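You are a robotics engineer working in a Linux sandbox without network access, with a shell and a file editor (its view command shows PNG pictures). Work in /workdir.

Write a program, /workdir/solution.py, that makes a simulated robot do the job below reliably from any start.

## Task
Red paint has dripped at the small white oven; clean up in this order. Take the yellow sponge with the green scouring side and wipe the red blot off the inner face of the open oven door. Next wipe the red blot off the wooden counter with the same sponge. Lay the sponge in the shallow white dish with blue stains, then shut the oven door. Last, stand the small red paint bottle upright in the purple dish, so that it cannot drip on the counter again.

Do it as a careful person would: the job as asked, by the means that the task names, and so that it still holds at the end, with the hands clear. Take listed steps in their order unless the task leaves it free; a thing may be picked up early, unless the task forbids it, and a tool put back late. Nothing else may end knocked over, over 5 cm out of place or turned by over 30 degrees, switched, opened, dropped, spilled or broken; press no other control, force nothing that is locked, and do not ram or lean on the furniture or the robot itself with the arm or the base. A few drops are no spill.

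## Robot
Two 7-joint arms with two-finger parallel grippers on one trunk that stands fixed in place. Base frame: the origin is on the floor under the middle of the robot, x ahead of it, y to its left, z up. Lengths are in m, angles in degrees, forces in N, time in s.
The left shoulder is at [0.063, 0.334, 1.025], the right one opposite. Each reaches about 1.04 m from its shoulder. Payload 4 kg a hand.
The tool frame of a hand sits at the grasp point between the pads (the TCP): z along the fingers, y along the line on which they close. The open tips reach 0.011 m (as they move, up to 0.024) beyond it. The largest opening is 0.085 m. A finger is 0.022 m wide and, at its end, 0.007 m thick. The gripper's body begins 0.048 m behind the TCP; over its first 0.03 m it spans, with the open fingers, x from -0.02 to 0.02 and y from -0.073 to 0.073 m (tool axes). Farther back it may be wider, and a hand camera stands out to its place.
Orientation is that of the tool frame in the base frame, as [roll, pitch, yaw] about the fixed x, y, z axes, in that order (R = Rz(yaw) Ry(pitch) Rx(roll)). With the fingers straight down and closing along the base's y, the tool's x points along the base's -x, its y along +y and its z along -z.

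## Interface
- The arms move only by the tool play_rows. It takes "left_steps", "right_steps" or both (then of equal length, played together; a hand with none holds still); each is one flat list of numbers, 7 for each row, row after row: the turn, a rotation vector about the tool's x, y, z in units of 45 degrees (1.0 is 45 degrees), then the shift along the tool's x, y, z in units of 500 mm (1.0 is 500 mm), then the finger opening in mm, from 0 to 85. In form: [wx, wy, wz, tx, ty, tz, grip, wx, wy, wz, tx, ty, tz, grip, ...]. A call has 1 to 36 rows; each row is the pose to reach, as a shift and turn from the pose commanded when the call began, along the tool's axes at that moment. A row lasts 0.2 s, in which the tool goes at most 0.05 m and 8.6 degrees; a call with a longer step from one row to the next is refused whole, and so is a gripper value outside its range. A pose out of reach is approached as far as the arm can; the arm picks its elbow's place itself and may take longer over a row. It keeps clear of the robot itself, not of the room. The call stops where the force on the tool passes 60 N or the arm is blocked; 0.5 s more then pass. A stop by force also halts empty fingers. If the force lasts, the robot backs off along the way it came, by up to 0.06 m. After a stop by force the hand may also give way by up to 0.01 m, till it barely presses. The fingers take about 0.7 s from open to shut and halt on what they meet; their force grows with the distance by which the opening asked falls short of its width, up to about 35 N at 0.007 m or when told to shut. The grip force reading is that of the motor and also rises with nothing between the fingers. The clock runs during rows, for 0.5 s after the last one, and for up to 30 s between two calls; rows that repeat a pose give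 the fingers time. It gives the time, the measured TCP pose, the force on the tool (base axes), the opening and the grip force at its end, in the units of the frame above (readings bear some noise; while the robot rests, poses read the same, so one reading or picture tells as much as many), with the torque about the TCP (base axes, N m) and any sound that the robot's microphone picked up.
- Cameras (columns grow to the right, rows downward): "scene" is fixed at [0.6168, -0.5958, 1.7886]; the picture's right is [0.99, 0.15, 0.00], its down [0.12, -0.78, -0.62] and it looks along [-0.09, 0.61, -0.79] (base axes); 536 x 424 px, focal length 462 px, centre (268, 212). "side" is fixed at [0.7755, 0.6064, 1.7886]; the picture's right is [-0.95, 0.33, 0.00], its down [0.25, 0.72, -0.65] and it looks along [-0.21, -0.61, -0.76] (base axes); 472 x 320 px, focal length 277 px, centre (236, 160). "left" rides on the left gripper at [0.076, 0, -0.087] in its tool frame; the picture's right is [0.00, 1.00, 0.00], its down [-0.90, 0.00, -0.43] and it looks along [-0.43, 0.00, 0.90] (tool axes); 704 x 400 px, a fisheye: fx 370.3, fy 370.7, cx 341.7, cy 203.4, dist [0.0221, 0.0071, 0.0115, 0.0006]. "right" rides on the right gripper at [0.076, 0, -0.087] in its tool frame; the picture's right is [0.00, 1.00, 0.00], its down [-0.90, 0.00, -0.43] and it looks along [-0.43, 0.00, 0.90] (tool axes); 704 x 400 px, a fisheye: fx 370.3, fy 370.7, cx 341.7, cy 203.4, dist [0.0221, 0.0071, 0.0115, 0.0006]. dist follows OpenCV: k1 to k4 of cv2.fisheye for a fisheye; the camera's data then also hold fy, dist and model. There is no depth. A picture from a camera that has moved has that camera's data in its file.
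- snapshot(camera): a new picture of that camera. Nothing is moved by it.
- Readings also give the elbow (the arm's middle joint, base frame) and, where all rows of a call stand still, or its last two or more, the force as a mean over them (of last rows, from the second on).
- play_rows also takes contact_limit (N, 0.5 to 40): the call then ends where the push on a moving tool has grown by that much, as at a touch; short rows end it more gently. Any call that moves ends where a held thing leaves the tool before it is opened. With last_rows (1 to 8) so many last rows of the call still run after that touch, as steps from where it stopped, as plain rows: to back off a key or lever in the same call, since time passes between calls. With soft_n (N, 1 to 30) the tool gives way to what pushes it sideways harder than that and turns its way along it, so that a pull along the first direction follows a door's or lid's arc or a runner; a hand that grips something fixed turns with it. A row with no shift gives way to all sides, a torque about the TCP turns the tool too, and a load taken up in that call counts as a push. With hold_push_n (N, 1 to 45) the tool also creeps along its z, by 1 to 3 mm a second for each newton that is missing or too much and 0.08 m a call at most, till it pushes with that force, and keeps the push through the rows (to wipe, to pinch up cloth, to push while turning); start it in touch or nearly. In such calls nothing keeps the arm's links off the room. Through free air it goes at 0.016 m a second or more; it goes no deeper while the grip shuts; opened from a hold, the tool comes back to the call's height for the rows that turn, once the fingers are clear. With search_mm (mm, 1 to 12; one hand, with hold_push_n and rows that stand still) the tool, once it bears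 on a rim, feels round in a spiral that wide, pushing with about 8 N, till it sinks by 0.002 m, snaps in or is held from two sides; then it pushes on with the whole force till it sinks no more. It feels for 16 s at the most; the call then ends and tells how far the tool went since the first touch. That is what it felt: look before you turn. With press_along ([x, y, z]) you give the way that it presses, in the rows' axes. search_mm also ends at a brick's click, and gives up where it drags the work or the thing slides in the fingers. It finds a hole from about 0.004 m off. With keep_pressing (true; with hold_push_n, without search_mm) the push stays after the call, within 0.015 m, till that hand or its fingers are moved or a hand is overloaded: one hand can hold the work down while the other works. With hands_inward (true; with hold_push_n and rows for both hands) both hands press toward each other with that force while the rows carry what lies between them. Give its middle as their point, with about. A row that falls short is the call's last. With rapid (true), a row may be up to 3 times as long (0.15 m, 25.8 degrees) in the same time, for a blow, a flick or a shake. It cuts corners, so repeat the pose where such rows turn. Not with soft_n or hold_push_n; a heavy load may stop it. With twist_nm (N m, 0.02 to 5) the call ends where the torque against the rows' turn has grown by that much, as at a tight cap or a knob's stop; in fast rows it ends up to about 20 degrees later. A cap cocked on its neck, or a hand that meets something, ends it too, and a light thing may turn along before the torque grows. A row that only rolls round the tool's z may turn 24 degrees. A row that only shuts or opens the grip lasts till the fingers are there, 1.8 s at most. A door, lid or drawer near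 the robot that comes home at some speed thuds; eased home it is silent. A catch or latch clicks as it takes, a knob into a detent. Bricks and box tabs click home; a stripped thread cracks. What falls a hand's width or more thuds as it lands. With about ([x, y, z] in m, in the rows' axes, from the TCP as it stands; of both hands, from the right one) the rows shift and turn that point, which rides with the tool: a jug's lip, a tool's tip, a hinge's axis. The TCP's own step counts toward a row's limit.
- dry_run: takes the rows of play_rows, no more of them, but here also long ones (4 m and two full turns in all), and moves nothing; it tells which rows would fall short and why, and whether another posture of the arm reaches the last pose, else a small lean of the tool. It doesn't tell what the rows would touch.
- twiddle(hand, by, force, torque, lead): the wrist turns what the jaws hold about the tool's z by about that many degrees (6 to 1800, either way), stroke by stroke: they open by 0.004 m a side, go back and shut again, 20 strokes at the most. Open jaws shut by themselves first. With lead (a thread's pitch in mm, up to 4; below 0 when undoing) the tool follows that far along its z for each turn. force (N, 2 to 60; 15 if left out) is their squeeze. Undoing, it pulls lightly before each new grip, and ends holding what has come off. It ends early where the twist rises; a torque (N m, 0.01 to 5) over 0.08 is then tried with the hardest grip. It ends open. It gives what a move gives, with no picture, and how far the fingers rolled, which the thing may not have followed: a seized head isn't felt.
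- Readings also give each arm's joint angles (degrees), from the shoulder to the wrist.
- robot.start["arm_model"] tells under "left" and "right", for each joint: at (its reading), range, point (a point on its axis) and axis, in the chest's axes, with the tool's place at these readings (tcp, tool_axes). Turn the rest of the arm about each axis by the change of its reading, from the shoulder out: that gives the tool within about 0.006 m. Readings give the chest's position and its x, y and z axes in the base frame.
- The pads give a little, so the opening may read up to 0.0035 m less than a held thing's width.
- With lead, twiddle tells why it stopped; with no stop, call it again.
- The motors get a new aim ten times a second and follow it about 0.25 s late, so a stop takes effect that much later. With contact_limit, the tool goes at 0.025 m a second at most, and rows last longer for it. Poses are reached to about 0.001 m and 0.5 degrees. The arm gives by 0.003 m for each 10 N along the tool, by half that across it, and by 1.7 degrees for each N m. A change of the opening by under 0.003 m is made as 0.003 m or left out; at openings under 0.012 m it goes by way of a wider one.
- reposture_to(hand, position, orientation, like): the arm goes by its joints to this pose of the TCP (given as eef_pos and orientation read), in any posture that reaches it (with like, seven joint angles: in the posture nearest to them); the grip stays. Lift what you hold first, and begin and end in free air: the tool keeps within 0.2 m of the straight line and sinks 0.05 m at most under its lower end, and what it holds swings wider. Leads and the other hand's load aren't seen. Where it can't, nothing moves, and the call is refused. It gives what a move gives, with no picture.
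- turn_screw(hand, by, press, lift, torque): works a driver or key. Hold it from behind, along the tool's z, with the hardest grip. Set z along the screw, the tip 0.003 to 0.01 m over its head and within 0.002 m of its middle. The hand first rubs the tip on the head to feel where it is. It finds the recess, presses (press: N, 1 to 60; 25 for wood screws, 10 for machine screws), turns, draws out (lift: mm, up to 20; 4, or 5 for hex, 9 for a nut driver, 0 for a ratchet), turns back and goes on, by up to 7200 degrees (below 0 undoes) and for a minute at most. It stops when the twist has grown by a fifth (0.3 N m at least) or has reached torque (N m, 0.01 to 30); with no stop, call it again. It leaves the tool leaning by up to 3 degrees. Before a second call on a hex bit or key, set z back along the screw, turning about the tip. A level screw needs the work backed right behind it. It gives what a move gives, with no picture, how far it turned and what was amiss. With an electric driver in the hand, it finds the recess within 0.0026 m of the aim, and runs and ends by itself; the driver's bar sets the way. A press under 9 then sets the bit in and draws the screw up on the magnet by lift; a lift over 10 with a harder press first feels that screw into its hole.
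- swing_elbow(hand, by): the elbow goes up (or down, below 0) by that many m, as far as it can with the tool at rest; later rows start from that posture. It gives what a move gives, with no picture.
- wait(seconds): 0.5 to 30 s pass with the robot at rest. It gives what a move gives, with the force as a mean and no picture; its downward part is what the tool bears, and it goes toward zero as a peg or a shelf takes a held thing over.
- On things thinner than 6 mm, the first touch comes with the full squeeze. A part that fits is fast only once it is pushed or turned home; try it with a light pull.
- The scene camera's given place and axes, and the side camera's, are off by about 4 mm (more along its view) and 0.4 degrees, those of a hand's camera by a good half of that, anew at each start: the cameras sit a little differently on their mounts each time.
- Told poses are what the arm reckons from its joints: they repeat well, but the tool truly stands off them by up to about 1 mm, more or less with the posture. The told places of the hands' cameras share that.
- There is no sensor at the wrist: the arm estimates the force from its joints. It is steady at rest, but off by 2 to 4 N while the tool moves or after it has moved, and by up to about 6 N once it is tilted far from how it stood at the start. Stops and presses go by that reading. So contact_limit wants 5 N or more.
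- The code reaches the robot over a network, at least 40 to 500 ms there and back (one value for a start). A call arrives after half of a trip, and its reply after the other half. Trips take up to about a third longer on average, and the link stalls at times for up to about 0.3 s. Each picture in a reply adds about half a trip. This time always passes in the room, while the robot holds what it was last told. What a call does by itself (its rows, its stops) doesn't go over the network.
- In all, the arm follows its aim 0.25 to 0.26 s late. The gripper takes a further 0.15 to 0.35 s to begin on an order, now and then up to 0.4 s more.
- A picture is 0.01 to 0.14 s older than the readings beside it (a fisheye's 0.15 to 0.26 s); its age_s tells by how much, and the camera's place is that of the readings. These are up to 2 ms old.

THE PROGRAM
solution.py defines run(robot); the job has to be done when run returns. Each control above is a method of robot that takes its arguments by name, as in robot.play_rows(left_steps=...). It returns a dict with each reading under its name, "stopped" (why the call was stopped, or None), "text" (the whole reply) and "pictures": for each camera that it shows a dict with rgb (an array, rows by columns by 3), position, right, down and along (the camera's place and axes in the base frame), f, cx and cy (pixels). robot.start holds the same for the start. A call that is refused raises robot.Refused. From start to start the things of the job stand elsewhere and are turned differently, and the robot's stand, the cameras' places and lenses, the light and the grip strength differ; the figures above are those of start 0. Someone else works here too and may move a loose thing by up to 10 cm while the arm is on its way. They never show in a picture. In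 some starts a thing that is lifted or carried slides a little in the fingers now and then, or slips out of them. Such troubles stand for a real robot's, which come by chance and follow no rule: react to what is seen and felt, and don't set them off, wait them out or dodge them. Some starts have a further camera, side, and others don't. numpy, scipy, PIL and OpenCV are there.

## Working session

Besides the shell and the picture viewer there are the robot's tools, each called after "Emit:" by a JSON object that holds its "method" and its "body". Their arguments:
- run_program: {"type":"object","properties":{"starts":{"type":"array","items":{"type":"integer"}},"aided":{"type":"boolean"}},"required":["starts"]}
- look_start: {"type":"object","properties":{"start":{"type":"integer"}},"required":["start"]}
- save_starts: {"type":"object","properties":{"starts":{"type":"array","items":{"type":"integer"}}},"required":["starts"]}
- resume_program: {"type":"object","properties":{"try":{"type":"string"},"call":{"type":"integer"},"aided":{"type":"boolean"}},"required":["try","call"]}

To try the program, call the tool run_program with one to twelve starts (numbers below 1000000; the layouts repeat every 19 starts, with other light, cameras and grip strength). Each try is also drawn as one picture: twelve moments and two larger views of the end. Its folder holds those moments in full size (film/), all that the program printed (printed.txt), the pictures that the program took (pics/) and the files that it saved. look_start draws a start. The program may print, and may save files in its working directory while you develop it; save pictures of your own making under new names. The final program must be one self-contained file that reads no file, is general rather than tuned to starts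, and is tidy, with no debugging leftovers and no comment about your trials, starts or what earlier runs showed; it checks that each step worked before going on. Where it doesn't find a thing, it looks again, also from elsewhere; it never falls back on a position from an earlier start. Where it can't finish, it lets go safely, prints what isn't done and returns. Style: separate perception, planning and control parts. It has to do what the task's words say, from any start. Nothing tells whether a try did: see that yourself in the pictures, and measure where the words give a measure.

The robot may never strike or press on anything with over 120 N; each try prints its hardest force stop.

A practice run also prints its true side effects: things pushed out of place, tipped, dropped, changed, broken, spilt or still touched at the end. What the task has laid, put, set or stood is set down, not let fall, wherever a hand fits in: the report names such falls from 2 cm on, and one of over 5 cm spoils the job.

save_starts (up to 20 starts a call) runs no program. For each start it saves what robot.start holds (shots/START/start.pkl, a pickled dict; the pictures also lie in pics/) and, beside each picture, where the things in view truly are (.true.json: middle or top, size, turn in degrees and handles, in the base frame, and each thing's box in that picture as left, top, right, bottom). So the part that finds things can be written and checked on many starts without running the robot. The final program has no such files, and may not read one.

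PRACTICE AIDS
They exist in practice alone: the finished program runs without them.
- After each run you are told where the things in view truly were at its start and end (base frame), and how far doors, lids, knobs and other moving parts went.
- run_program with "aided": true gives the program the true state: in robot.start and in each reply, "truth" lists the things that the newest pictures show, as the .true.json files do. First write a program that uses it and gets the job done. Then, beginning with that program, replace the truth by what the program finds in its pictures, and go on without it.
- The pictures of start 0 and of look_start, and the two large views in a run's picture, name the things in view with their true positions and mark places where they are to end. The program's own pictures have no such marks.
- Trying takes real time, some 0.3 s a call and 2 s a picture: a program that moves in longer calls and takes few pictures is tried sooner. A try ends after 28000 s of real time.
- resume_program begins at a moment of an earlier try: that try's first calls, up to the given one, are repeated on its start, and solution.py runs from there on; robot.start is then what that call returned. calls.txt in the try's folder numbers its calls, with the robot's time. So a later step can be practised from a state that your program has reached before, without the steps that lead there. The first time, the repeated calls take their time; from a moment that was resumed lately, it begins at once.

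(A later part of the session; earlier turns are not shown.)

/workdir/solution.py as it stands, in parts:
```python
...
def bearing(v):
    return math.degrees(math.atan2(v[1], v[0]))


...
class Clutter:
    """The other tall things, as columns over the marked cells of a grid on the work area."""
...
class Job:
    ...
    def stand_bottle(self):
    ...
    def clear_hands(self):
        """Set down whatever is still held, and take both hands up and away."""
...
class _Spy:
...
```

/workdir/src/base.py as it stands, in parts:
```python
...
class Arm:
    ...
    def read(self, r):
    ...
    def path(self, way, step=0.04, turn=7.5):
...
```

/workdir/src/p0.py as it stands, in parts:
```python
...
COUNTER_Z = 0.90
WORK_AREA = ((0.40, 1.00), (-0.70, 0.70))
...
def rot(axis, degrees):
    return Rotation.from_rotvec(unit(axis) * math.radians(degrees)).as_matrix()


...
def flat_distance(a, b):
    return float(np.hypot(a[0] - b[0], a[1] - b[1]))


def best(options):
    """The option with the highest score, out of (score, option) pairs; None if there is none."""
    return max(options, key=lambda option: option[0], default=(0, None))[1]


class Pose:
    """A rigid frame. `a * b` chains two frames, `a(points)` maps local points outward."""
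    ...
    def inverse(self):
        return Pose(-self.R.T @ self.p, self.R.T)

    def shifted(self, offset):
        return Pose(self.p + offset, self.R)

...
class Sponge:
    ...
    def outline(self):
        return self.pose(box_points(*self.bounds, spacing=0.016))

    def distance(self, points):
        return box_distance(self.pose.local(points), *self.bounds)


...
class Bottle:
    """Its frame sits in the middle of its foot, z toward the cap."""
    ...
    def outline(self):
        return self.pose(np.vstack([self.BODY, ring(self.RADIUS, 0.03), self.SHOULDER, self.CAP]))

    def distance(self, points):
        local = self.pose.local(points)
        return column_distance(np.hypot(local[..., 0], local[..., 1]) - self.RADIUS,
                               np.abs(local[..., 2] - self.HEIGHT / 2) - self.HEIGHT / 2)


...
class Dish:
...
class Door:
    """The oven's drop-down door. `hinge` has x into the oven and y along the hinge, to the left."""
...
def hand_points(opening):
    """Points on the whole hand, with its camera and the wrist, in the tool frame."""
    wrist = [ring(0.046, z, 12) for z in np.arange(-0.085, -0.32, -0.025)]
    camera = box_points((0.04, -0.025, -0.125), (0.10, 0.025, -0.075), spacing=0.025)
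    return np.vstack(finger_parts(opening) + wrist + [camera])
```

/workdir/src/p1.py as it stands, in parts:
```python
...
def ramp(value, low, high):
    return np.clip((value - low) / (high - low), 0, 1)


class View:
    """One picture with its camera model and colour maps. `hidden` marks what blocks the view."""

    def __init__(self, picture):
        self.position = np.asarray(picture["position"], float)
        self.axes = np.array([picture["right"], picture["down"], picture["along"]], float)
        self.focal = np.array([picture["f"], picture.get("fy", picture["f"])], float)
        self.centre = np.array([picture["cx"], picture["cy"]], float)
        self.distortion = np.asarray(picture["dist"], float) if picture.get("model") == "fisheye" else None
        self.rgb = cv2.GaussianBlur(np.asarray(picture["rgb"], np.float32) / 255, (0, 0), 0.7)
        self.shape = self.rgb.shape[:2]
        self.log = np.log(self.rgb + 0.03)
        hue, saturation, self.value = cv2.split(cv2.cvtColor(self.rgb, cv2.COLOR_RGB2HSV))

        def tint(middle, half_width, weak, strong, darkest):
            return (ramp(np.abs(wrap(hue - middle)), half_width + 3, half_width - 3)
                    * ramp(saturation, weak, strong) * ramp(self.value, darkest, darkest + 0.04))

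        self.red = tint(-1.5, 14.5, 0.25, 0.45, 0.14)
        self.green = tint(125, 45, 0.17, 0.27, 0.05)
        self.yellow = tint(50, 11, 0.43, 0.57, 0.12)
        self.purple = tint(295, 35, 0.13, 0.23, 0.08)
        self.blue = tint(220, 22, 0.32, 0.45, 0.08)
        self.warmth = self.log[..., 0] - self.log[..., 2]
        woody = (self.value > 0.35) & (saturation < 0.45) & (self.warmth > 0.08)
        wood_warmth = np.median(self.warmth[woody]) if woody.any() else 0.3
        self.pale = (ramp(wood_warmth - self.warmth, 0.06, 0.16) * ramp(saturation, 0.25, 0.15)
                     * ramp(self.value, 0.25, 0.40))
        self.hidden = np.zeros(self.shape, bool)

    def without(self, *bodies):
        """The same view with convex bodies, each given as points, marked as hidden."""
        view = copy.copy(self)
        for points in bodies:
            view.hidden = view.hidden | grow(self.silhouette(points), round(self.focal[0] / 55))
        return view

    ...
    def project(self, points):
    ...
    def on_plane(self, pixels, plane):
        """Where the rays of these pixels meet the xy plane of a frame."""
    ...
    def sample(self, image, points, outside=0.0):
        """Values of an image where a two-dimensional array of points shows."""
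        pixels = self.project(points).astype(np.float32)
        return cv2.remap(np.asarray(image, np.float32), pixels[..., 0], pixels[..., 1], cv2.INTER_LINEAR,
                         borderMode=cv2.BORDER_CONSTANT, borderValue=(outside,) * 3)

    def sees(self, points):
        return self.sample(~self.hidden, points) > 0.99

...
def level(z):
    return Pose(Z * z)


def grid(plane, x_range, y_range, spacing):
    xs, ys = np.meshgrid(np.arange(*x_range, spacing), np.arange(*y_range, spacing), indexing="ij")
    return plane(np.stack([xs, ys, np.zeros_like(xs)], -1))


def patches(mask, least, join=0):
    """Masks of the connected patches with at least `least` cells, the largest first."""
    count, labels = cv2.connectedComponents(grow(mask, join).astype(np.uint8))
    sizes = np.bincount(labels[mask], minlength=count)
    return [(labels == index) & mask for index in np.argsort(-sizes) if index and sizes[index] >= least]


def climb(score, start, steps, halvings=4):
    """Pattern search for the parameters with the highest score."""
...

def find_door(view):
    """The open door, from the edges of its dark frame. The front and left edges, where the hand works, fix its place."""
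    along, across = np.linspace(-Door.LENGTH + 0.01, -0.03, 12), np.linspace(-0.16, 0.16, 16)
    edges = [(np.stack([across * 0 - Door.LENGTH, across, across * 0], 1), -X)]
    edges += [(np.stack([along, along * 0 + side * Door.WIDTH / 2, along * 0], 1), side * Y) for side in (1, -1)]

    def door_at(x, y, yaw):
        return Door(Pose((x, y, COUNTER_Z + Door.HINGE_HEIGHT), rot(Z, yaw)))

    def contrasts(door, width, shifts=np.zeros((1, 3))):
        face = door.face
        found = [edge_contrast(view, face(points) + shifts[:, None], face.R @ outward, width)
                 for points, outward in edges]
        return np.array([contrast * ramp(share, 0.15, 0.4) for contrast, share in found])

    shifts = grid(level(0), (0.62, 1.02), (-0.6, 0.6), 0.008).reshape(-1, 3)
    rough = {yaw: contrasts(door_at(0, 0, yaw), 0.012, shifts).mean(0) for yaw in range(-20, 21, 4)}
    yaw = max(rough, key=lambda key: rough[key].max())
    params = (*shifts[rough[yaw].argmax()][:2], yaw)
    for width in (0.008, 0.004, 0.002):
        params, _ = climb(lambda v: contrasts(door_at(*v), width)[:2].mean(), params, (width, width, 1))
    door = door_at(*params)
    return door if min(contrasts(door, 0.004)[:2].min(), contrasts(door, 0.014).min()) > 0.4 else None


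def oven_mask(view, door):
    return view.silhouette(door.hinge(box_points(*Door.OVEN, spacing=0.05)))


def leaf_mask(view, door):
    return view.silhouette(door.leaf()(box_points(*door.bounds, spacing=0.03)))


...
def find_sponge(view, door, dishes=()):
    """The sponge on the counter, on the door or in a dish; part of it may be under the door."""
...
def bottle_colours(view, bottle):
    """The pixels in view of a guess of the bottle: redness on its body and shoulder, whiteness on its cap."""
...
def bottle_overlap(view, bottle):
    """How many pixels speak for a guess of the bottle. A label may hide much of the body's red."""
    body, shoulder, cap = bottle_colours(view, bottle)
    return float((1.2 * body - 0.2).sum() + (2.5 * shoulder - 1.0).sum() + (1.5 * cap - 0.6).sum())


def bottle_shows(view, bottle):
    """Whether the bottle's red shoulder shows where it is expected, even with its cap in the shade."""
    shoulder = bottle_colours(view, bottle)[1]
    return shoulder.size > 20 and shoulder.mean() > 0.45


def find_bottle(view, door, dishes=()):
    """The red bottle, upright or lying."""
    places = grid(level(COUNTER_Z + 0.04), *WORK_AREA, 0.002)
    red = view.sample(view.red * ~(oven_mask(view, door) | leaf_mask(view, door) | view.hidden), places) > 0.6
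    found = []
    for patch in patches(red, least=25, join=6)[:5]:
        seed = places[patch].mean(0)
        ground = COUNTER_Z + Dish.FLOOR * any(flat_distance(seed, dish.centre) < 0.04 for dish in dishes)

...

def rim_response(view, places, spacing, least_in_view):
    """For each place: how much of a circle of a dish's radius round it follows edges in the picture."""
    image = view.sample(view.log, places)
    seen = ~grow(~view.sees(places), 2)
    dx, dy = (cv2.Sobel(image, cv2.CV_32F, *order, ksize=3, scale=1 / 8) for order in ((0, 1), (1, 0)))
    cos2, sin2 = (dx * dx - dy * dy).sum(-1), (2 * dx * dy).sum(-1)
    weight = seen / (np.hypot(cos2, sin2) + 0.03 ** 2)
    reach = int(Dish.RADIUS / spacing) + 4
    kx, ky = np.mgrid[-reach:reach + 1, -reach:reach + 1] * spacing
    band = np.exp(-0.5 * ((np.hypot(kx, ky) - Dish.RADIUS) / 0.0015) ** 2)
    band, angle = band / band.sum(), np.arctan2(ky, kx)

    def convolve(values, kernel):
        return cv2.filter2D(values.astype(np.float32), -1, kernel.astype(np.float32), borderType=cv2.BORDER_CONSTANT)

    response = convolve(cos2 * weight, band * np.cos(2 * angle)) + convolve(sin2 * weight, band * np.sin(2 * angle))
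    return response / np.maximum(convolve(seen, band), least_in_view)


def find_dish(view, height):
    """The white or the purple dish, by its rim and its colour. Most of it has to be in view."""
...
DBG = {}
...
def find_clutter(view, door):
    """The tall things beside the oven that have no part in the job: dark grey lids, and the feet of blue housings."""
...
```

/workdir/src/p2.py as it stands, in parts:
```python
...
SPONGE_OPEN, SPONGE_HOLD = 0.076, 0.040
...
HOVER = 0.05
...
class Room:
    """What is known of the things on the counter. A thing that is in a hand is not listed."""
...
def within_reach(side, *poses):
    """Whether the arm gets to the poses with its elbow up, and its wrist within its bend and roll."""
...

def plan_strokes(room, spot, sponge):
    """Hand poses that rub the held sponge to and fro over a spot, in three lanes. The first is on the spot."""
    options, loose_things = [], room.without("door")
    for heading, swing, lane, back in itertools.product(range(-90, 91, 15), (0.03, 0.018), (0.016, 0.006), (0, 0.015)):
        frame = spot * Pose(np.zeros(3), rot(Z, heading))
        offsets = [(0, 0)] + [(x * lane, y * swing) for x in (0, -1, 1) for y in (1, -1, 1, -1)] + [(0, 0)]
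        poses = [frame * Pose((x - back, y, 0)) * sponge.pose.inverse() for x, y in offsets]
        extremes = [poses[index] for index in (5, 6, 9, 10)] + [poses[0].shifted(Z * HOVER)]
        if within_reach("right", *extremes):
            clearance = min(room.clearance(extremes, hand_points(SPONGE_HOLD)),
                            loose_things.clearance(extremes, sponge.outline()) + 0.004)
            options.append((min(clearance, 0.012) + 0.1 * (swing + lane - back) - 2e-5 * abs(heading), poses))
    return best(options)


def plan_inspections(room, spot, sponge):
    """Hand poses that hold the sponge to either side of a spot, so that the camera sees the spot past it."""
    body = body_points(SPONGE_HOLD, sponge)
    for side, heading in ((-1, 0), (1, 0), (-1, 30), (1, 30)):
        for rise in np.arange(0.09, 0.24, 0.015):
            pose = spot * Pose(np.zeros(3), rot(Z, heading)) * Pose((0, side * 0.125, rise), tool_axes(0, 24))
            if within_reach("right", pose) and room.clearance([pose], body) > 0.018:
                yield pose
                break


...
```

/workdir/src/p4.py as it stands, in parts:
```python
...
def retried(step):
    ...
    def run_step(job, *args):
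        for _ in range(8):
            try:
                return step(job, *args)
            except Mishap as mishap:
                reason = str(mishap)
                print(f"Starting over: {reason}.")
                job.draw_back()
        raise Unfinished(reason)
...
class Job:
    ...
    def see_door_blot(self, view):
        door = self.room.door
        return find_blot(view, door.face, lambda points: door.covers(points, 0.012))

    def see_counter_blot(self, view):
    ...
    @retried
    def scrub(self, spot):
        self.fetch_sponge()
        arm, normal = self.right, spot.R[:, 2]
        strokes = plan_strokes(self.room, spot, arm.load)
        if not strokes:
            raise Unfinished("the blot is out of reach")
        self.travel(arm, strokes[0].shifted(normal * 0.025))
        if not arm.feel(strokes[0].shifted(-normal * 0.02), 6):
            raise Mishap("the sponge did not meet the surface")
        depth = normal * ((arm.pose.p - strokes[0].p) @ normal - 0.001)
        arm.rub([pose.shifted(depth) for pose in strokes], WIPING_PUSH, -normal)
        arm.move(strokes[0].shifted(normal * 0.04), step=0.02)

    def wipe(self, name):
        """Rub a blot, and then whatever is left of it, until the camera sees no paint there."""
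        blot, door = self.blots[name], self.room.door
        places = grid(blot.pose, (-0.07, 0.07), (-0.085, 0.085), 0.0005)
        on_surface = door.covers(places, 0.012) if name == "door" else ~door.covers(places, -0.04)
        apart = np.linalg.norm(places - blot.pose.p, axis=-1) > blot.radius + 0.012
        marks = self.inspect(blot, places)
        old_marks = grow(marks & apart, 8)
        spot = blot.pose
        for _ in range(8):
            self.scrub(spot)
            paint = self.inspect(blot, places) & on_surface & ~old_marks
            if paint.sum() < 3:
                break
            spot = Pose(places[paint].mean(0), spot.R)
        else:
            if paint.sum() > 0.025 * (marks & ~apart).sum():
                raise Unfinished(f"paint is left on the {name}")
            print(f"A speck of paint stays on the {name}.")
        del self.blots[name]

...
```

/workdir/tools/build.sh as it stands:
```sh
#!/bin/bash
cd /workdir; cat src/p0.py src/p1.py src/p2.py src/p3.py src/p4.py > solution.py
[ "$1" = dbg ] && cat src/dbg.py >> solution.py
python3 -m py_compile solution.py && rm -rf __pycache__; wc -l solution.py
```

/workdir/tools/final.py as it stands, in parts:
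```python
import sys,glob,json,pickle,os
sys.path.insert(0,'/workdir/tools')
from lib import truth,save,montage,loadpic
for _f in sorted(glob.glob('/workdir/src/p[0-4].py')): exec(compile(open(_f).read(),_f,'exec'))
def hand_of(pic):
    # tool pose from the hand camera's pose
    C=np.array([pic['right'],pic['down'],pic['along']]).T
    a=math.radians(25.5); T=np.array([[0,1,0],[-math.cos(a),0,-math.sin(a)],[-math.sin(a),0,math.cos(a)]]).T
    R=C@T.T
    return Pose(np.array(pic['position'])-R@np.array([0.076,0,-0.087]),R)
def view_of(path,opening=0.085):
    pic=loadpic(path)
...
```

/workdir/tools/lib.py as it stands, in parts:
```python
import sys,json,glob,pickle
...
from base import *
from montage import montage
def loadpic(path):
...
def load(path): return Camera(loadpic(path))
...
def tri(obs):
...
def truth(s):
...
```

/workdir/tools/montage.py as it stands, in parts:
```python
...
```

View /workdir/view/a.png

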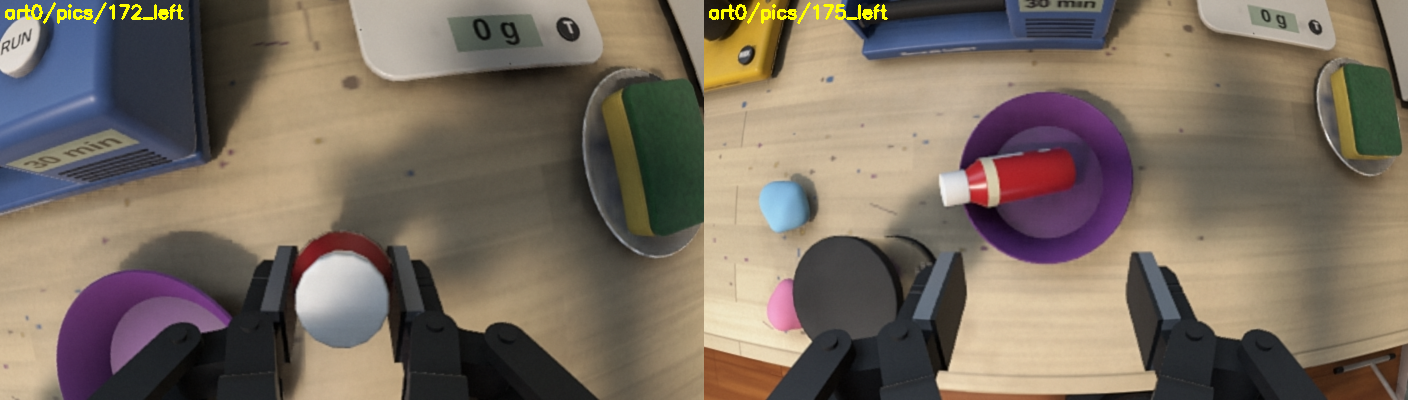

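```bash
cd /workdir && python3 - <<'E'
s=open('src/p1.py').read()
old=s[s.index("def find_bottle"):s.index("def rim_response")]
new='''def fallen_bottle(x, y, yaw, dish):
    """The bottle on its side with its waist at (x, y). In a dish, its upper part leans on the wall."""
    for rise in range(0, 61, 3):
        axes = rot(Z, yaw) @ rot(Y, 90 - rise)
        foot_z = COUNTER_Z + Dish.FLOOR * bool(dish) + Bottle.RADIUS * axes[2, 0] * -1
        bottle = Bottle(Pose((x - 0.038 * axes[0, 2], y - 0.038 * axes[1, 2], foot_z), axes))
        if not dish or dish.distance(bottle.pose(np.vstack([Bottle.SHOULDER, Bottle.CAP]))).min() > -0.002:
            break
    return bottle


def find_bottle(view, door, dishes=()):
    """The red bottle, upright or fallen."""
    places = grid(level(COUNTER_Z + 0.04), *WORK_AREA, 0.002)
    red = view.sample(view.red * ~(oven_mask(view, door) | leaf_mask(view, door) | view.hidden), places) > 0.6
    found = []
    for patch in patches(red, least=25, join=6)[:5]:
        seed = places[patch].mean(0)
        dish = next((dish for dish in dishes if flat_distance(seed, dish.centre) < 0.05), None)

        def upright(v, dish=dish):
            return Bottle(Pose((v[0], v[1], COUNTER_Z + Dish.FLOOR * bool(dish))))

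        def fallen(v, dish=dish):
            return fallen_bottle(*v, dish)

        def spot(z, seed=seed):
            return view.on_plane(view.project(seed), level(COUNTER_Z + z))[:2]

        guesses = [(upright, spot(z), (0.006, 0.006)) for z in (0.02, 0.045, 0.07)]
        guesses += [(fallen, (*spot(0.02), yaw), (0.006, 0.006, 12)) for yaw in range(0, 360, 60)]
        rough = [(*climb(lambda v: bottle_overlap(view, model(v)), start, steps, 1), model, steps)
                 for model, start, steps in guesses]
        params, _, model, steps = max(rough, key=lambda fit: fit[1])
        params, _ = climb(lambda v: bottle_overlap(view, model(v)), params, np.array(steps) / 3, 3)
        _, shoulder, cap = bottle_colours(view, model(params))
        if bottle_shows(view, model(params)) and cap.size > 20 and cap.mean() > 0.45:
            found.append((shoulder.mean() + cap.mean(), model(params)))
    return best(found)


'''.replace("Bottle.RADIUS * axes[2, 0] * -1","Bottle.RADIUS * math.cos(math.radians(rise))")
s=s.replace(old,new)
open('src/p1.py','w').write(s)

s=open('src/p2.py').read()
old=s[s.index("def plan_strokes"):s.index("def plan_inspections")]
new='''def plan_strokes(room, spot, sponge, lead):
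    """Hand poses that rub the held sponge to and fro over a spot, in three lanes, its middle about `lead` ahead of it.

    The strokes end where they begin, since the sponge drags along what it does not soak up.
    """
    options, loose_things = [], room.without("door")
    for heading, swing, lane, ahead in itertools.product(range(-90, 91, 15), (0.055, 0.035, 0.018), (0.016, 0.006),
                                                         {lead, lead / 2, 0, -0.015}):
        frame = spot * Pose(np.zeros(3), rot(Z, heading))
        offsets = [(0, 0)] + [(x * lane, y * swing) for x in (0, -1, 1) for y in (1, -1, 1, -1)] + [(0, 0)]
        poses = [frame * Pose((x + ahead, y, 0)) * sponge.pose.inverse() for x, y in offsets]
        extremes = [poses[index] for index in (5, 6, 9, 10)] + [poses[0].shifted(Z * HOVER)]
        if within_reach("right", *extremes):
            clearance = min(room.clearance(extremes, hand_points(SPONGE_HOLD)),
                            loose_things.clearance(extremes, sponge.outline()) + 0.004)
            score = min(clearance, 0.012) + 0.05 * (swing + lane - abs(ahead - lead)) - 1e-5 * abs(heading)
            options.append((score, poses))
    return best(options)


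'''
s=s.replace(old,new)
open('src/p2.py','w').write(s)

s=open('src/p4.py').read()
s=s.replace("def scrub(self, spot):","def scrub(self, spot, lead):").replace("plan_strokes(self.room, spot, arm.load)","plan_strokes(self.room, spot, arm.load, lead)")
s=s.replace('''"""Rub a blot, and then whatever is left of it, until the camera sees no paint there."""''','''"""Rub a blot, and then what is left of it with other parts of the sponge, until no paint shows there."""''')
s=s.replace('''        for _ in range(8):
            self.scrub(spot)
''','''        for lead in (0, 0.03, -0.025) * 3:
            self.scrub(spot, lead)
''').replace("paint.sum() > 0.025 * (marks & ~apart).sum()","paint.sum() > 0.1 * (marks & ~apart).sum()")
open('src/p4.py','w').write(s)
E
grep -n "find_bottle" runs/017_start6/log.txt | cut -c1-120; ls runs/017_start6/pics | grep "left.png" | tr '\n' ' '; python3 tools/montage.py view/a.png 2 704 400 $(ls runs/017_start6/pics/*left.png | sed -n '2,3p') $(ls runs/017_start6/pics/*left.png | tail -4)
```

```text
7:#4 t17.5 find_bottle None cpu 0.2
9:#6 t21.6 find_bottle None cpu 0.3
10:#7 t21.6 find_bottle Bottle([0.696, 0.097, 0.9] yaw 0 up [0.0, 0.0, 1.0]) cpu 0.4
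72:#46 t96.1 find_bottle None cpu 0.3
108:#70 t157.4 find_bottle None cpu 0.2
134:#88 t194.2 find_bottle None cpu 0.1
135:#89 t194.2 find_bottle Bottle([0.696, 0.098, 0.9] yaw 0 up [0.0, 0.0, 1.0]) cpu 0.3
138:#91 t196.6 find_bottle None cpu 0.1
156:#102 t212.2 find_bottle Bottle([0.688, 0.228, 0.904] yaw 0 up [0.0, 0.0, 1.0]) cpu 0.2
158:#104 t214.1 find_bottle Bottle([0.688, 0.228, 0.904] yaw 0 up [0.0, 0.0, 1.0]) cpu 0.2
161:#106 t216.2 find_bottle None cpu 0.1
180:#119 t235.0 find_bottle None cpu 0.2
181:#120 t235.0 find_bottle Bottle([0.689, 0.232, 0.904] yaw 0 up [0.0, 0.0, 1.0]) cpu 0.2
000_left.png 005_left.png 008_left.png 060_left.png 091_left.png 112_left.png 116_left.png 121_left.png 124_left.png 128_left.png 130_left.png 132_left.png 138_left.png 140_left.png 147_left.png 149_left.png 
```

View /workdir/view/a.png

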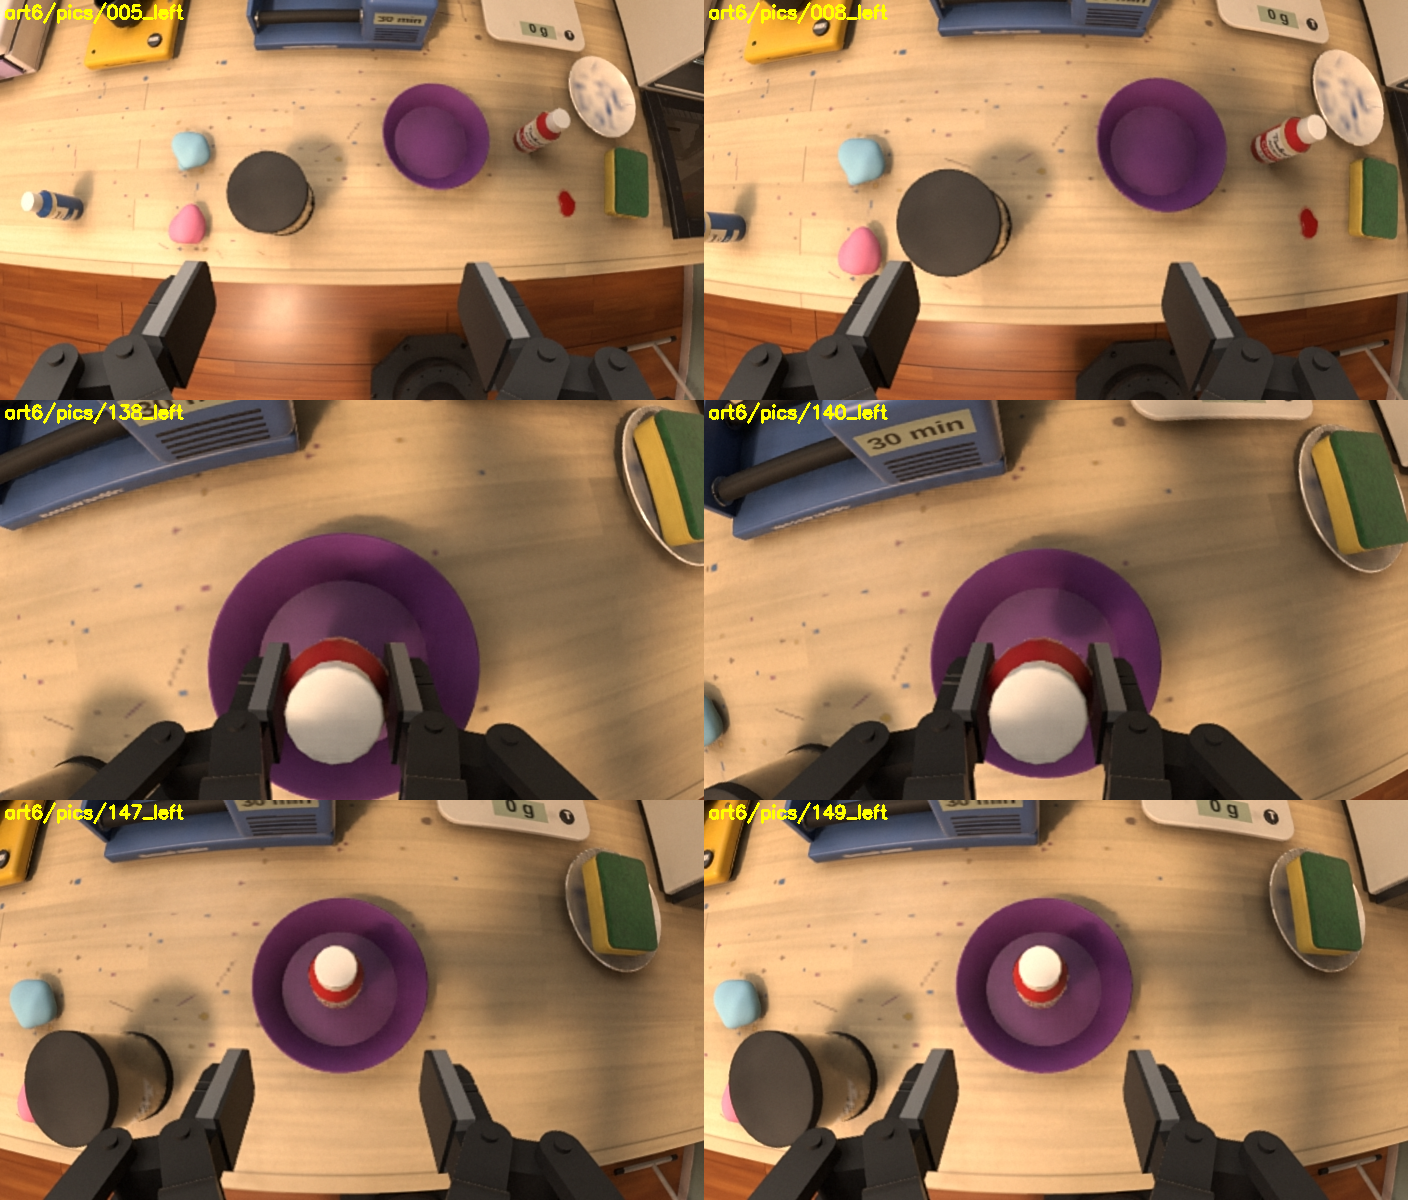

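```bash
cd /workdir/tools && cat > t7.py <<'E'
from final import *
from multiprocessing import Pool
def wood(f):
    v=View(loadpic(f))
    P=grid(level(COUNTER_Z),(0.56,0.85),(-0.7,0.7),0.005)
    c=v.sample(v.rgb,P)[v.sees(P)]
    if len(c)<10: return None
    h,s,val=cv2.cvtColor(c[None],cv2.COLOR_RGB2HSV)[0].T
    m=(h>15)&(h<75)&(s>0.05)&(s<0.6)&(val>0.3)
    if m.sum()<10: return None
    l=np.log(c[m]+0.03)
    return f,m.sum(),m.mean(),np.median(l[:,0]-l[:,1]),np.median(l[:,2]-l[:,1]),np.median(val[m])
fs=[f for f in glob.glob('/workdir/runs/01[1-7]_*/pics/*.png')]
with Pool(4) as P: R=[r for r in P.map(wood,fs,20) if r]
pickle.dump(R,open('/tmp/wood.pkl','wb'))
import collections
G=collections.defaultdict(list)
for r in R: G[(r[0].split('/')[3].split('_')[1],r[0].split('_')[-1][:-4])].append(r[1:])
rows=[]
for k,v in G.items():
    v=np.array(v); ok=v[:,0]>150
    if ok.any(): rows.append((k,len(v),(~ok).sum(),np.median(v[ok,2:],0),np.ptp(v[ok,2:4],axis=0)))
A=np.array([r[3] for r in rows]); print(len(rows)); print(np.percentile(A,[0,5,25,50,75,95,100],axis=0).round(3))
print('spread in one camera',np.percentile([r[4] for r in rows if r[1]>5],[50,90,100],axis=0).round(3))
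rows.sort(key=lambda r:r[3][0]-r[3][1])
for r in rows[:5]+rows[-8:]: print(r[0],r[1],r[2],r[3].round(2),r[4].round(2))
print('few',sum(r[1]<150 for r in R),len(fs)-len(R),len(fs))
E
python3 t7.py; ls /workdir/shots | wc -l
```

```text
144
[[ 0.03  -0.33   0.454]
 [ 0.072 -0.255  0.546]
 [ 0.096 -0.222  0.607]
 [ 0.111 -0.204  0.658]
 [ 0.129 -0.188  0.729]
 [ 0.168 -0.166  0.804]
 [ 0.238 -0.118  0.976]]
spread in one camera [[0.031 0.046]
 [0.085 0.107]
 [0.109 0.17 ]]
('start52', 'scene') 1 0 [ 0.03 -0.12  0.78] [0. 0.]
('start50', 'right') 19 0 [ 0.08 -0.13  0.66] [0.06 0.07]
('start44', 'scene') 1 0 [ 0.07 -0.15  0.86] [0. 0.]
('start49', 'left') 9 0 [ 0.05 -0.18  0.72] [0.01 0.03]
('start47', 'left') 14 0 [ 0.06 -0.17  0.7 ] [0.02 0.03]
('start7', 'scene') 1 0 [ 0.17 -0.23  0.9 ] [0. 0.]
('start0', 'side') 1 0 [ 0.18 -0.23  0.65] [0. 0.]
('start2', 'left') 48 0 [ 0.16 -0.25  0.66] [0.02 0.05]
('start10', 'left') 14 0 [ 0.18 -0.26  0.77] [0.02 0.03]
('start48', 'side') 2 0 [ 0.19 -0.26  0.64] [0. 0.]
('start10', 'side') 1 0 [ 0.18 -0.27  0.74] [0. 0.]
('start59', 'left') 11 0 [ 0.2  -0.26  0.76] [0.01 0.02]
('start6', 'left') 16 0 [ 0.24 -0.33  0.74] [0.02 0.04]
few 0 0 1333
19
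```

```bash
cd /workdir && mkdir -p /tmp/old && cp src/p[0-4].py /tmp/old/ && python3 - <<'E'
s=open('src/p1.py').read()
s=s.replace('''    """One picture with its camera model and colour maps. `hidden` marks what blocks the view."""
''','''    """One picture with its camera model and colour maps. `hidden` marks what blocks the view."""
    WOOD_TINT = np.float32([1.12, 1.0, 0.805])
''')
s=s.replace('''        self.rgb = cv2.GaussianBlur(np.asarray(picture["rgb"], np.float32) / 255, (0, 0), 0.7)
''','''        self.rgb = self._balanced(cv2.GaussianBlur(np.asarray(picture["rgb"], np.float32) / 255, (0, 0), 0.7))
''')
old=s[s.index("        woody = (self.value"):s.index("        self.hidden = np.zeros")]
s=s.replace(old,'''        self.pale = ramp(self.warmth, 0.27, 0.17) * ramp(saturation, 0.25, 0.15) * ramp(self.value, 0.25, 0.40)
''')
s=s.replace('''    def without(self, *bodies):''','''    def _balanced(self, rgb):
        """The picture without its colour cast, as judged by the wood of the counter."""
        samples = self.sample(rgb, grid(level(COUNTER_Z), (0.56, 0.85), WORK_AREA[1], 0.005))
        hue, saturation, value = cv2.split(cv2.cvtColor(samples, cv2.COLOR_RGB2HSV))
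        wood = samples[(np.abs(hue - 45) < 30) & (saturation > 0.05) & (saturation < 0.6) & (value > 0.3)]
        return np.clip(rgb * self.WOOD_TINT / np.median(wood / wood[:, 1:2], 0), 0, 1) if len(wood) > 100 else rgb

    def without(self, *bodies):''')
open('src/p1.py','w').write(s)
E
cd tools && cat > t8.py <<'E'
import sys
from final import *
if sys.argv[1]=='old':
    for _f in sorted(glob.glob('/tmp/old/p[0-4].py')): exec(compile(open(_f).read(),_f,'exec'))
from multiprocessing import Pool
cv2.setNumThreads(1)
def one(d):
    s=int(d.split('start')[1]); T=truth(s%19); out={}
    dc=T['clay oven door']; door=Door(Pose([dc['pivot'][0],dc['centre'][1],0.922]))
    dishes=[Dish(np.r_[T['mixing dish']['centre'][:2],0.9],0.02),Dish(np.r_[T['bead sorting dish']['centre'][:2],0.9],0.036)]
    fs=[f for f in sorted(glob.glob(d+'/pics/*.png')) if not os.path.basename(f).startswith('000')]
    L=[f for f in fs if 'left' in f]; R=[f for f in fs if 'right' in f]
    if not L or not R or abs(view_of(R[0]).position[2]-1.344)>0.02: return out
    def P(x): return None if x is None else (x.hinge.p if isinstance(x,Door) else x.pose.p if isinstance(x,Blot) else x.middle)
    for f in L[:14]:
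        v=view_of(f,0.06); b=find_bottle(v,door,dishes)
        out[f,'bottle']=P(b)
        if b: out[f,'cap']=np.array([bottle_colours(v,b)[2].mean()])
    for f in R[:4]+R[-3:-1]: out[f,'sponge']=P(find_sponge(view_of(f),door,dishes))
    l,r=view_of(L[0]),view_of(R[0])
    out[R[0],'door']=P(find_door(r)); out[R[0],'white']=P(find_dish(r,0.02)); out[R[0],'ws']=np.array([DBG['dish']]); out[L[0],'purple']=P(find_dish(l,0.036)); out[L[0],'ps']=np.array([DBG['dish']])
    j=Job.__new__(Job); j.room=Room(door,None,*dishes,None,Bottle(Pose(np.r_[T['separated paint bottle']['centre'][:2],0.9])))
    out[R[0],'dblot']=P(j.see_door_blot(r)); out[R[0],'cblot']=P(j.see_counter_blot(r))
    out[L[0],'clutter']=np.array([(find_clutter(l,door).sideways<0).sum()/1e4])
    return out
with Pool(4) as Pl:
    R={}
    for r in Pl.map(one,sorted(glob.glob('/workdir/runs/01[1-57]_*')),1): R.update(r)
pickle.dump(R,open('/tmp/%s.pkl'%sys.argv[1],'wb'))
E
cat > t9.py <<'E'
import pickle,numpy as np,collections
a,b=(pickle.load(open('/tmp/%s.pkl'%n,'rb')) for n in ('old','new'))
G=collections.defaultdict(list)
for k in a:
    if k in b: G[k[1]].append((k[0][14:],a[k],b[k]))
for n,v in G.items():
    both=[(np.linalg.norm(x-y),f) for f,x,y in v if x is not None and y is not None]
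    print(n,len(v),'old',sum(x is not None for _,x,_ in v),'new',sum(y is not None for _,_,y in v),'maxdiff',[(round(d,3),f) for d,f in sorted(both)[-2:]],'lost',[f for f,x,y in v if x is not None and y is None][:8])
    if n in('cap','ws','ps','clutter'): print('   ',np.percentile([x for _,x,_ in v],[0,5,50,100]).round(2),np.percentile([x for _,_,x in v],[0,5,50,100]).round(2))
E
nproc; time python3 t8.py old; time python3 t8.py new; python3 t9.py
```

```text
2
bottle 310 old 293 new 293 maxdiff [(np.float64(0.0), '017_start9/pics/172_left.png'), (np.float64(0.0), '017_start9/pics/173_left.png')] lost []
cap 293 old 293 new 293 maxdiff [(np.float32(0.0), '017_start9/pics/172_left.png'), (np.float32(0.0), '017_start9/pics/173_left.png')] lost []
    [0.68 0.75 0.91 0.99] [0.68 0.75 0.91 0.99]
sponge 216 old 216 new 216 maxdiff [(np.float64(0.0), '017_start9/pics/126_right.png'), (np.float64(0.0), '017_start9/pics/127_right.png')] lost []
door 36 old 35 new 35 maxdiff [(np.float64(0.0), '017_start7/pics/006_right.png'), (np.float64(0.0), '017_start9/pics/006_right.png')] lost []
white 36 old 36 new 36 maxdiff [(np.float64(0.0), '017_start7/pics/006_right.png'), (np.float64(0.0), '017_start9/pics/006_right.png')] lost []
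ws 36 old 36 new 36 maxdiff [(np.float32(0.0), '017_start7/pics/006_right.png'), (np.float32(0.0), '017_start9/pics/006_right.png')] lost []
    [0.8  0.81 0.88 0.93] [0.8  0.81 0.88 0.93]
purple 36 old 36 new 36 maxdiff [(np.float64(0.0), '017_start7/pics/005_left.png'), (np.float64(0.0), '017_start9/pics/005_left.png')] lost []
ps 36 old 36 new 36 maxdiff [(np.float32(0.0), '017_start7/pics/005_left.png'), (np.float32(0.0), '017_start9/pics/005_left.png')] lost []
    [0.89 0.9  0.94 0.96] [0.89 0.9  0.94 0.96]
dblot 36 old 36 new 36 maxdiff [(np.float64(0.0), '017_start7/pics/006_right.png'), (np.float64(0.0), '017_start9/pics/006_right.png')] lost []
cblot 36 old 36 new 36 maxdiff [(np.float64(0.0), '017_start7/pics/006_right.png'), (np.float64(0.0), '017_start9/pics/006_right.png')] lost []
clutter 36 old 36 new 36 maxdiff [(np.float64(0.0), '017_start7/pics/005_left.png'), (np.float64(0.0), '017_start9/pics/005_left.png')] lost []
    [0.03 0.07 0.15 0.17] [0.03 0.07 0.15 0.17]
real	1m45.524s
user	3m22.544s
sys	0m4.424s

real	1m39.126s
user	3m11.053s
sys	0m3.540s
```

```bash
cd /workdir/tools && sed -i "s/^from multiprocessing import Pool/import final; final.View=View\nfrom multiprocessing import Pool/" t8.py && python3 t8.py old && python3 t9.py; python3 - <<'E'
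import pickle
b=pickle.load(open('/tmp/new.pkl','rb'))
print([ (k[0][14:],k[1]) for k,v in b.items() if v is None])
E
```

```text
bottle 310 old 281 new 293 maxdiff [(np.float64(0.002), '012_start54/pics/097_left.png'), (np.float64(0.002), '017_start0/pics/175_left.png')] lost []
cap 281 old 281 new 281 maxdiff [(np.float32(0.344), '015_start59/pics/106_left.png'), (np.float32(0.406), '017_start6/pics/130_left.png')] lost []
    [0.51 0.69 0.9  0.99] [0.68 0.75 0.91 0.99]
sponge 216 old 216 new 216 maxdiff [(np.float64(0.011), '011_start43/pics/056_right.png'), (np.float64(0.029), '017_start7/pics/019_right.png')] lost []
door 36 old 35 new 35 maxdiff [(np.float64(0.0), '012_start51/pics/006_right.png'), (np.float64(0.001), '012_start44/pics/006_right.png')] lost []
white 36 old 36 new 36 maxdiff [(np.float64(0.0), '017_start7/pics/006_right.png'), (np.float64(0.0), '017_start9/pics/006_right.png')] lost []
ws 36 old 36 new 36 maxdiff [(np.float32(0.0), '017_start4/pics/006_right.png'), (np.float32(0.0), '012_start50/pics/006_right.png')] lost []
    [0.8  0.81 0.88 0.93] [0.8  0.81 0.88 0.93]
purple 36 old 36 new 36 maxdiff [(np.float64(0.0), '017_start7/pics/005_left.png'), (np.float64(0.0), '017_start9/pics/005_left.png')] lost []
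ps 36 old 36 new 36 maxdiff [(np.float32(0.0), '017_start4/pics/005_left.png'), (np.float32(0.0), '011_start43/pics/005_left.png')] lost []
    [0.89 0.9  0.94 0.96] [0.89 0.9  0.94 0.96]
dblot 36 old 35 new 36 maxdiff [(np.float64(0.001), '017_start4/pics/006_right.png'), (np.float64(0.001), '015_start63/pics/006_right.png')] lost []
cblot 36 old 36 new 36 maxdiff [(np.float64(0.002), '011_start39/pics/006_right.png'), (np.float64(0.002), '012_start54/pics/006_right.png')] lost []
clutter 36 old 36 new 36 maxdiff [(np.float64(0.092), '015_start59/pics/005_left.png'), (np.float64(0.099), '017_start10/pics/005_left.png')] lost []
    [0.02 0.04 0.15 0.17] [0.03 0.07 0.15 0.17]
[('012_start46/pics/005_left.png', 'bottle'), ('012_start47/pics/005_left.png', 'bottle'), ('012_start49/pics/005_left.png', 'bottle'), ('015_start46/pics/005_left.png', 'bottle'), ('015_start46/pics/054_left.png', 'bottle'), ('015_start46/pics/065_left.png', 'bottle'), ('015_start46/pics/076_left.png', 'bottle'), ('015_start46/pics/086_left.png', 'bottle'), ('015_start46/pics/096_left.png', 'bottle'), ('015_start47/pics/005_left.png', 'bottle'), ('015_start47/pics/068_left.png', 'bottle'), ('015_start47/pics/079_left.png', 'bottle'), ('015_start47/pics/089_left.png', 'bottle'), ('015_start47/pics/099_left.png', 'bottle'), ('015_start74/pics/006_right.png', 'door'), ('017_start9/pics/005_left.png', 'bottle'), ('017_start9/pics/089_left.png', 'bottle'), ('017_start9/pics/117_left.png', 'bottle')]
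```

```bash
cd /workdir/tools && head -9 ../runs/015_start74/log.txt | cut -c1-120; cat > t10.py <<'E'
from final import *
src=open('/workdir/src/p1.py').read()
src=src[src.index('def find_door'):src.index('def oven_mask')].replace("    return door if","    print(params.round(3),contrasts(door,0.004).T.round(2),contrasts(door,0.014).T.round(2))\n    return door if")
exec(src)
for f in ['015_start74','017_start7','015_start59','011_start39','012_start50']:
    find_door(view_of('/workdir/runs/%s/pics/006_right.png'%f))
print(truth(74%19)['clay oven door'])
E
python3 t10.py; cd ..; python3 tools/montage.py view/a.png 2 704 400 runs/015_start74/pics/006_right.png runs/017_start7/pics/019_right.png
```

```text
#1 t8.0    l repo 0  [0.54, 0.3401, 1.23] F [-1.3, -0.6, -2.3] gap 0.0853 0.0 q [1, 1, 3, 80, -2, 67, 3]
#2 t17.7    r repo 0  [0.5398, -0.1804, 1.2298] F [-0.2, 0.0, 0.4] gap 0.0853 0.1 q [31, 5, 6, 76, 13, 70, -26]
#4 t17.7 find_door None cpu 2.1
#5 t22.4    r play 6  [0.5803, -0.1798, 1.1498] F [0.6, 0.6, 1.3] gap 0.0853 0.0 q [23, 11, 1, 83, 13, 58, -26]
#6 t22.4 find_door Door([0.786, -0.263] 0.2) cpu 1.9
#6 t22.4 find_dish Dish([0.765, -0.003] 0.020) cpu 0.3
#6 t22.4 find_dish Dish([0.687, 0.246] 0.036) cpu 0.2
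#6 t22.4 find_bottle Bottle([0.713, 0.475, 0.9] yaw 0 up [0.0, 0.0, 1.0]) cpu 0.4
#6 t22.4 find_sponge Sponge([0.567, -0.045, 0.9] yaw 154 up [0.0, 0.0, 1.0] h32) cpu 0.2
[ 0.811 -0.264  0.25 ] [[0.1  0.65 0.51]] [[0.01 0.55 0.93]]
[ 0.791 -0.31   0.   ] [[0.98 0.7  0.9 ]] [[0.98 0.62 0.94]]
[ 0.788 -0.258 -0.062] [[0.97 0.58 0.64]] [[0.97 0.46 0.96]]
[ 0.789 -0.311  0.5  ] [[0.97 0.68 0.91]] [[0.97 0.73 0.94]]
[ 0.836 -0.311  0.   ] [[0.91 0.93 0.88]] [[0.92 0.8  0.94]]
{'name': 'clay oven door', 'centre': [0.667, -0.261, 0.938], 'handles': [[0.567, -0.258, 0.906]], 'moves': 'turns', 'axis': [0.0, -1.0, 0.0], 'pivot': [0.787, -0.3, 0.922], 'now': 82.7, 'shut_open': [0.0, 88.0], 'box': [172, 110, 234, 171]}
```

View /workdir/view/a.png

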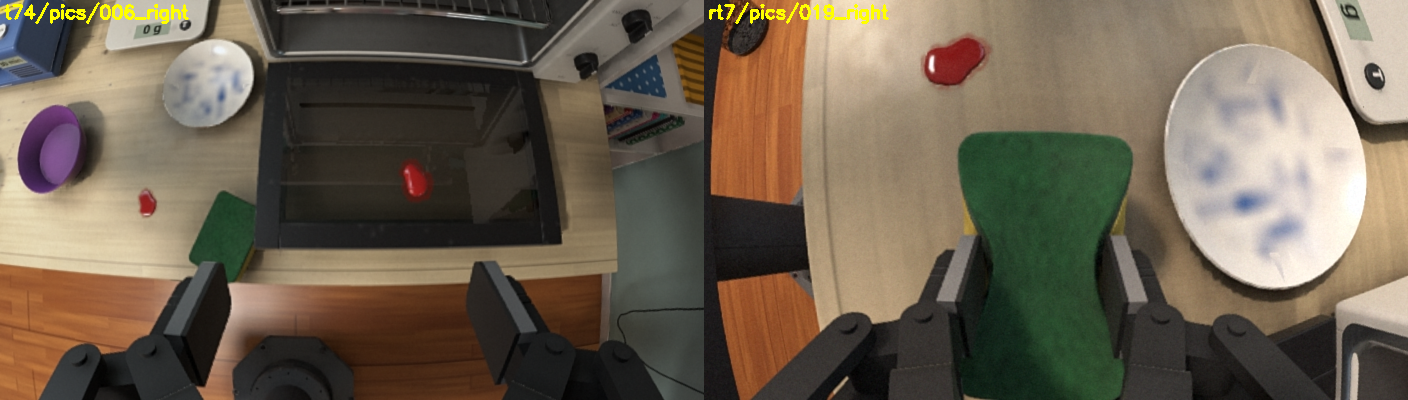

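```bash
cd /workdir && sed -i 's/contrasts(door_at(0, 0, yaw), 0.012, shifts)/contrasts(door_at(0, 0, yaw), 0.008, shifts)/' src/p1.py && cd tools && python3 t10.py | head -5; cat > t11.py <<'E'
from final import *
from multiprocessing import Pool
cv2.setNumThreads(1)
def one(f):
    s=int(f.split('start')[1].split('/')[0]); dc=truth(s%19)['clay oven door']; v=view_of(f)
    if abs(v.position[2]-1.344)>0.02: return None
    d=find_door(v)
    return [99,99,99] if not d else [*((d.hinge.p[:2]-(dc['pivot'][0],dc['centre'][1]))*1000),bearing(d.hinge.R[:,0])]
with Pool(2) as P: R=np.array([r for r in P.map(one,glob.glob('/workdir/runs/01[1-7]_*/pics/006_right.png')) if r])
print(len(R),R.min(0).round(1),R.max(0).round(1))
E
python3 t11.py; cd ..; cat > src/x6.py <<'E'

def run(robot):
    robot = _Spy(robot)
    robot.start.setdefault("pictures", {})
    job = Job(robot); arm = job.left
    job.room = Room(Door(Pose([0.787, -0.311, 0.922]), 0.0), None, Dish(np.array([0.77, -0.05, 0.9]), 0.02), Dish(np.array([0.697, 0.279, 0.9]), 0.036), None, Bottle(Pose([0.69, 0.28, 0.9])))
    cells = np.zeros((150, 350), bool); cells |= np.hypot(*(np.mgrid[:150, :350] * 0.004 + np.array([0.4 - 0.61, -0.7 - 0.41])[:, None, None])) < 0.047
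    job.room.clutter = Clutter(cells)
    job.stand_bottle()
    job.clear_hands()
E
tools/build.sh dbg; cat src/x6.py >> solution.py
```

```text
[ 0.786 -0.264  0.062] [[0.96 0.57 0.48]] [[0.97 0.49 0.96]]
[ 0.791 -0.31   0.   ] [[0.98 0.7  0.9 ]] [[0.98 0.62 0.94]]
[ 0.788 -0.258 -0.062] [[0.97 0.58 0.64]] [[0.97 0.46 0.96]]
[ 0.789 -0.311  0.5  ] [[0.97 0.68 0.91]] [[0.97 0.73 0.94]]
[ 0.836 -0.311  0.   ] [[0.91 0.93 0.88]] [[0.92 0.8  0.94]]
40 [-3.2 -3.9 -0.5] [5.1 3.3 0.5]
1547 solution.py
```

Emit:
{"method": "resume_program", "body": {"try": "017_start0", "call": 140, "aided": true}}

```text
start 0: the program ran to its end; ended at 418 s after 22 calls; force stops 0; side effects: separated paint bottle was let fall 4 cm into its place; picture: runs/026_start0/film.png
truly, at the start (base frame, m): sponge middle [0.606, -0.131, 0.916]; mixing dish middle [0.77, -0.05, 0.91], turned 0.0 degrees; clay oven door middle [0.667, -0.311, 0.938], turned to 82.7 degrees (shut 0.0, open 88.0); separated paint bottle middle [0.746, 0.166, 0.949], turned 158.0 degrees; bead sorting dish middle [0.697, 0.279, 0.918], turned -10.0 degrees
truly, at the end (base frame, m): sponge middle [0.77, -0.052, 0.924]; mixing dish middle [0.769, -0.05, 0.91], turned 0.0 degrees; clay oven door middle [0.787, -0.311, 1.043], turned to -0.0 degrees (shut 0.0, open 88.0); separated paint bottle middle [0.695, 0.283, 0.953], turned 55.0 degrees; bead sorting dish middle [0.696, 0.282, 0.918], turned -10.0 degrees; sealed bead barrel middle [0.61, 0.41, 0.95], turned 0.0 degrees; lump of clay middle [0.579, 0.528, 0.914]; bead tumbler start key middle [0.85, 0.27, 1.012], slid to -0.0 (shut 0.0, open 0.003); lump of clay middle [0.672, 0.527, 0.916]; clay star middle [0.924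, -0.324, 1.169], turned 40.0 degrees; bead tumbler front roller middle [0.846, 0.38, 0.94], turned to 0.0 degrees (shut 0.0, open 360.0); clay star middle [0.925, -0.373, 1.169], turned 0.0 degrees; clay oven temperature dial middle [0.773, -0.532, 1.092], turned to 0.0 degrees (shut 0.0, open 270.0); bead tumbler middle [0.88, 0.343, 0.955], turned -90.0 degrees; baking tile middle [0.95, -0.35, 1.163], turned 0.0 degrees
truly, parts that move: clay oven door turns from 0 (shut) to 88 (open) degrees: 82.7 at the start, -0 to 82.7 on the way, -0 at the end; bead tumbler start key slides from 0 (shut) to 3 (open) mm: -0 at the start, -0 to -0 on the way, -0 at the end; bead tumbler front roller turns from 0 (shut) to 360 (open) degrees: 0 at the start, 0 to 0 on the way, 0 at the end; clay oven temperature dial turns from 0 (shut) to 270 (open) degrees: 0 at the start, 0 to 0 on the way, 0 at the end; gift bows drawer slides from 0 (shut) to 350 (open) mm: 0 at the start, 0 to 0 on the way, 0 at the end; clay oven timer dial turns from 0 (shut) to 270 (open) degrees: -0 at the start, -0 to -0 on the way, -0 at the end; bead tumbler rear roller turns from 0 (shut) to 360 (open) degrees: 0 at the start, 0 to 0 on the way, 0 at the end; paint shaker start key slides from 0 (shut) to 3 (open) mm: -0 at the start, -0 to -0 on the way, -0 at the end
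```

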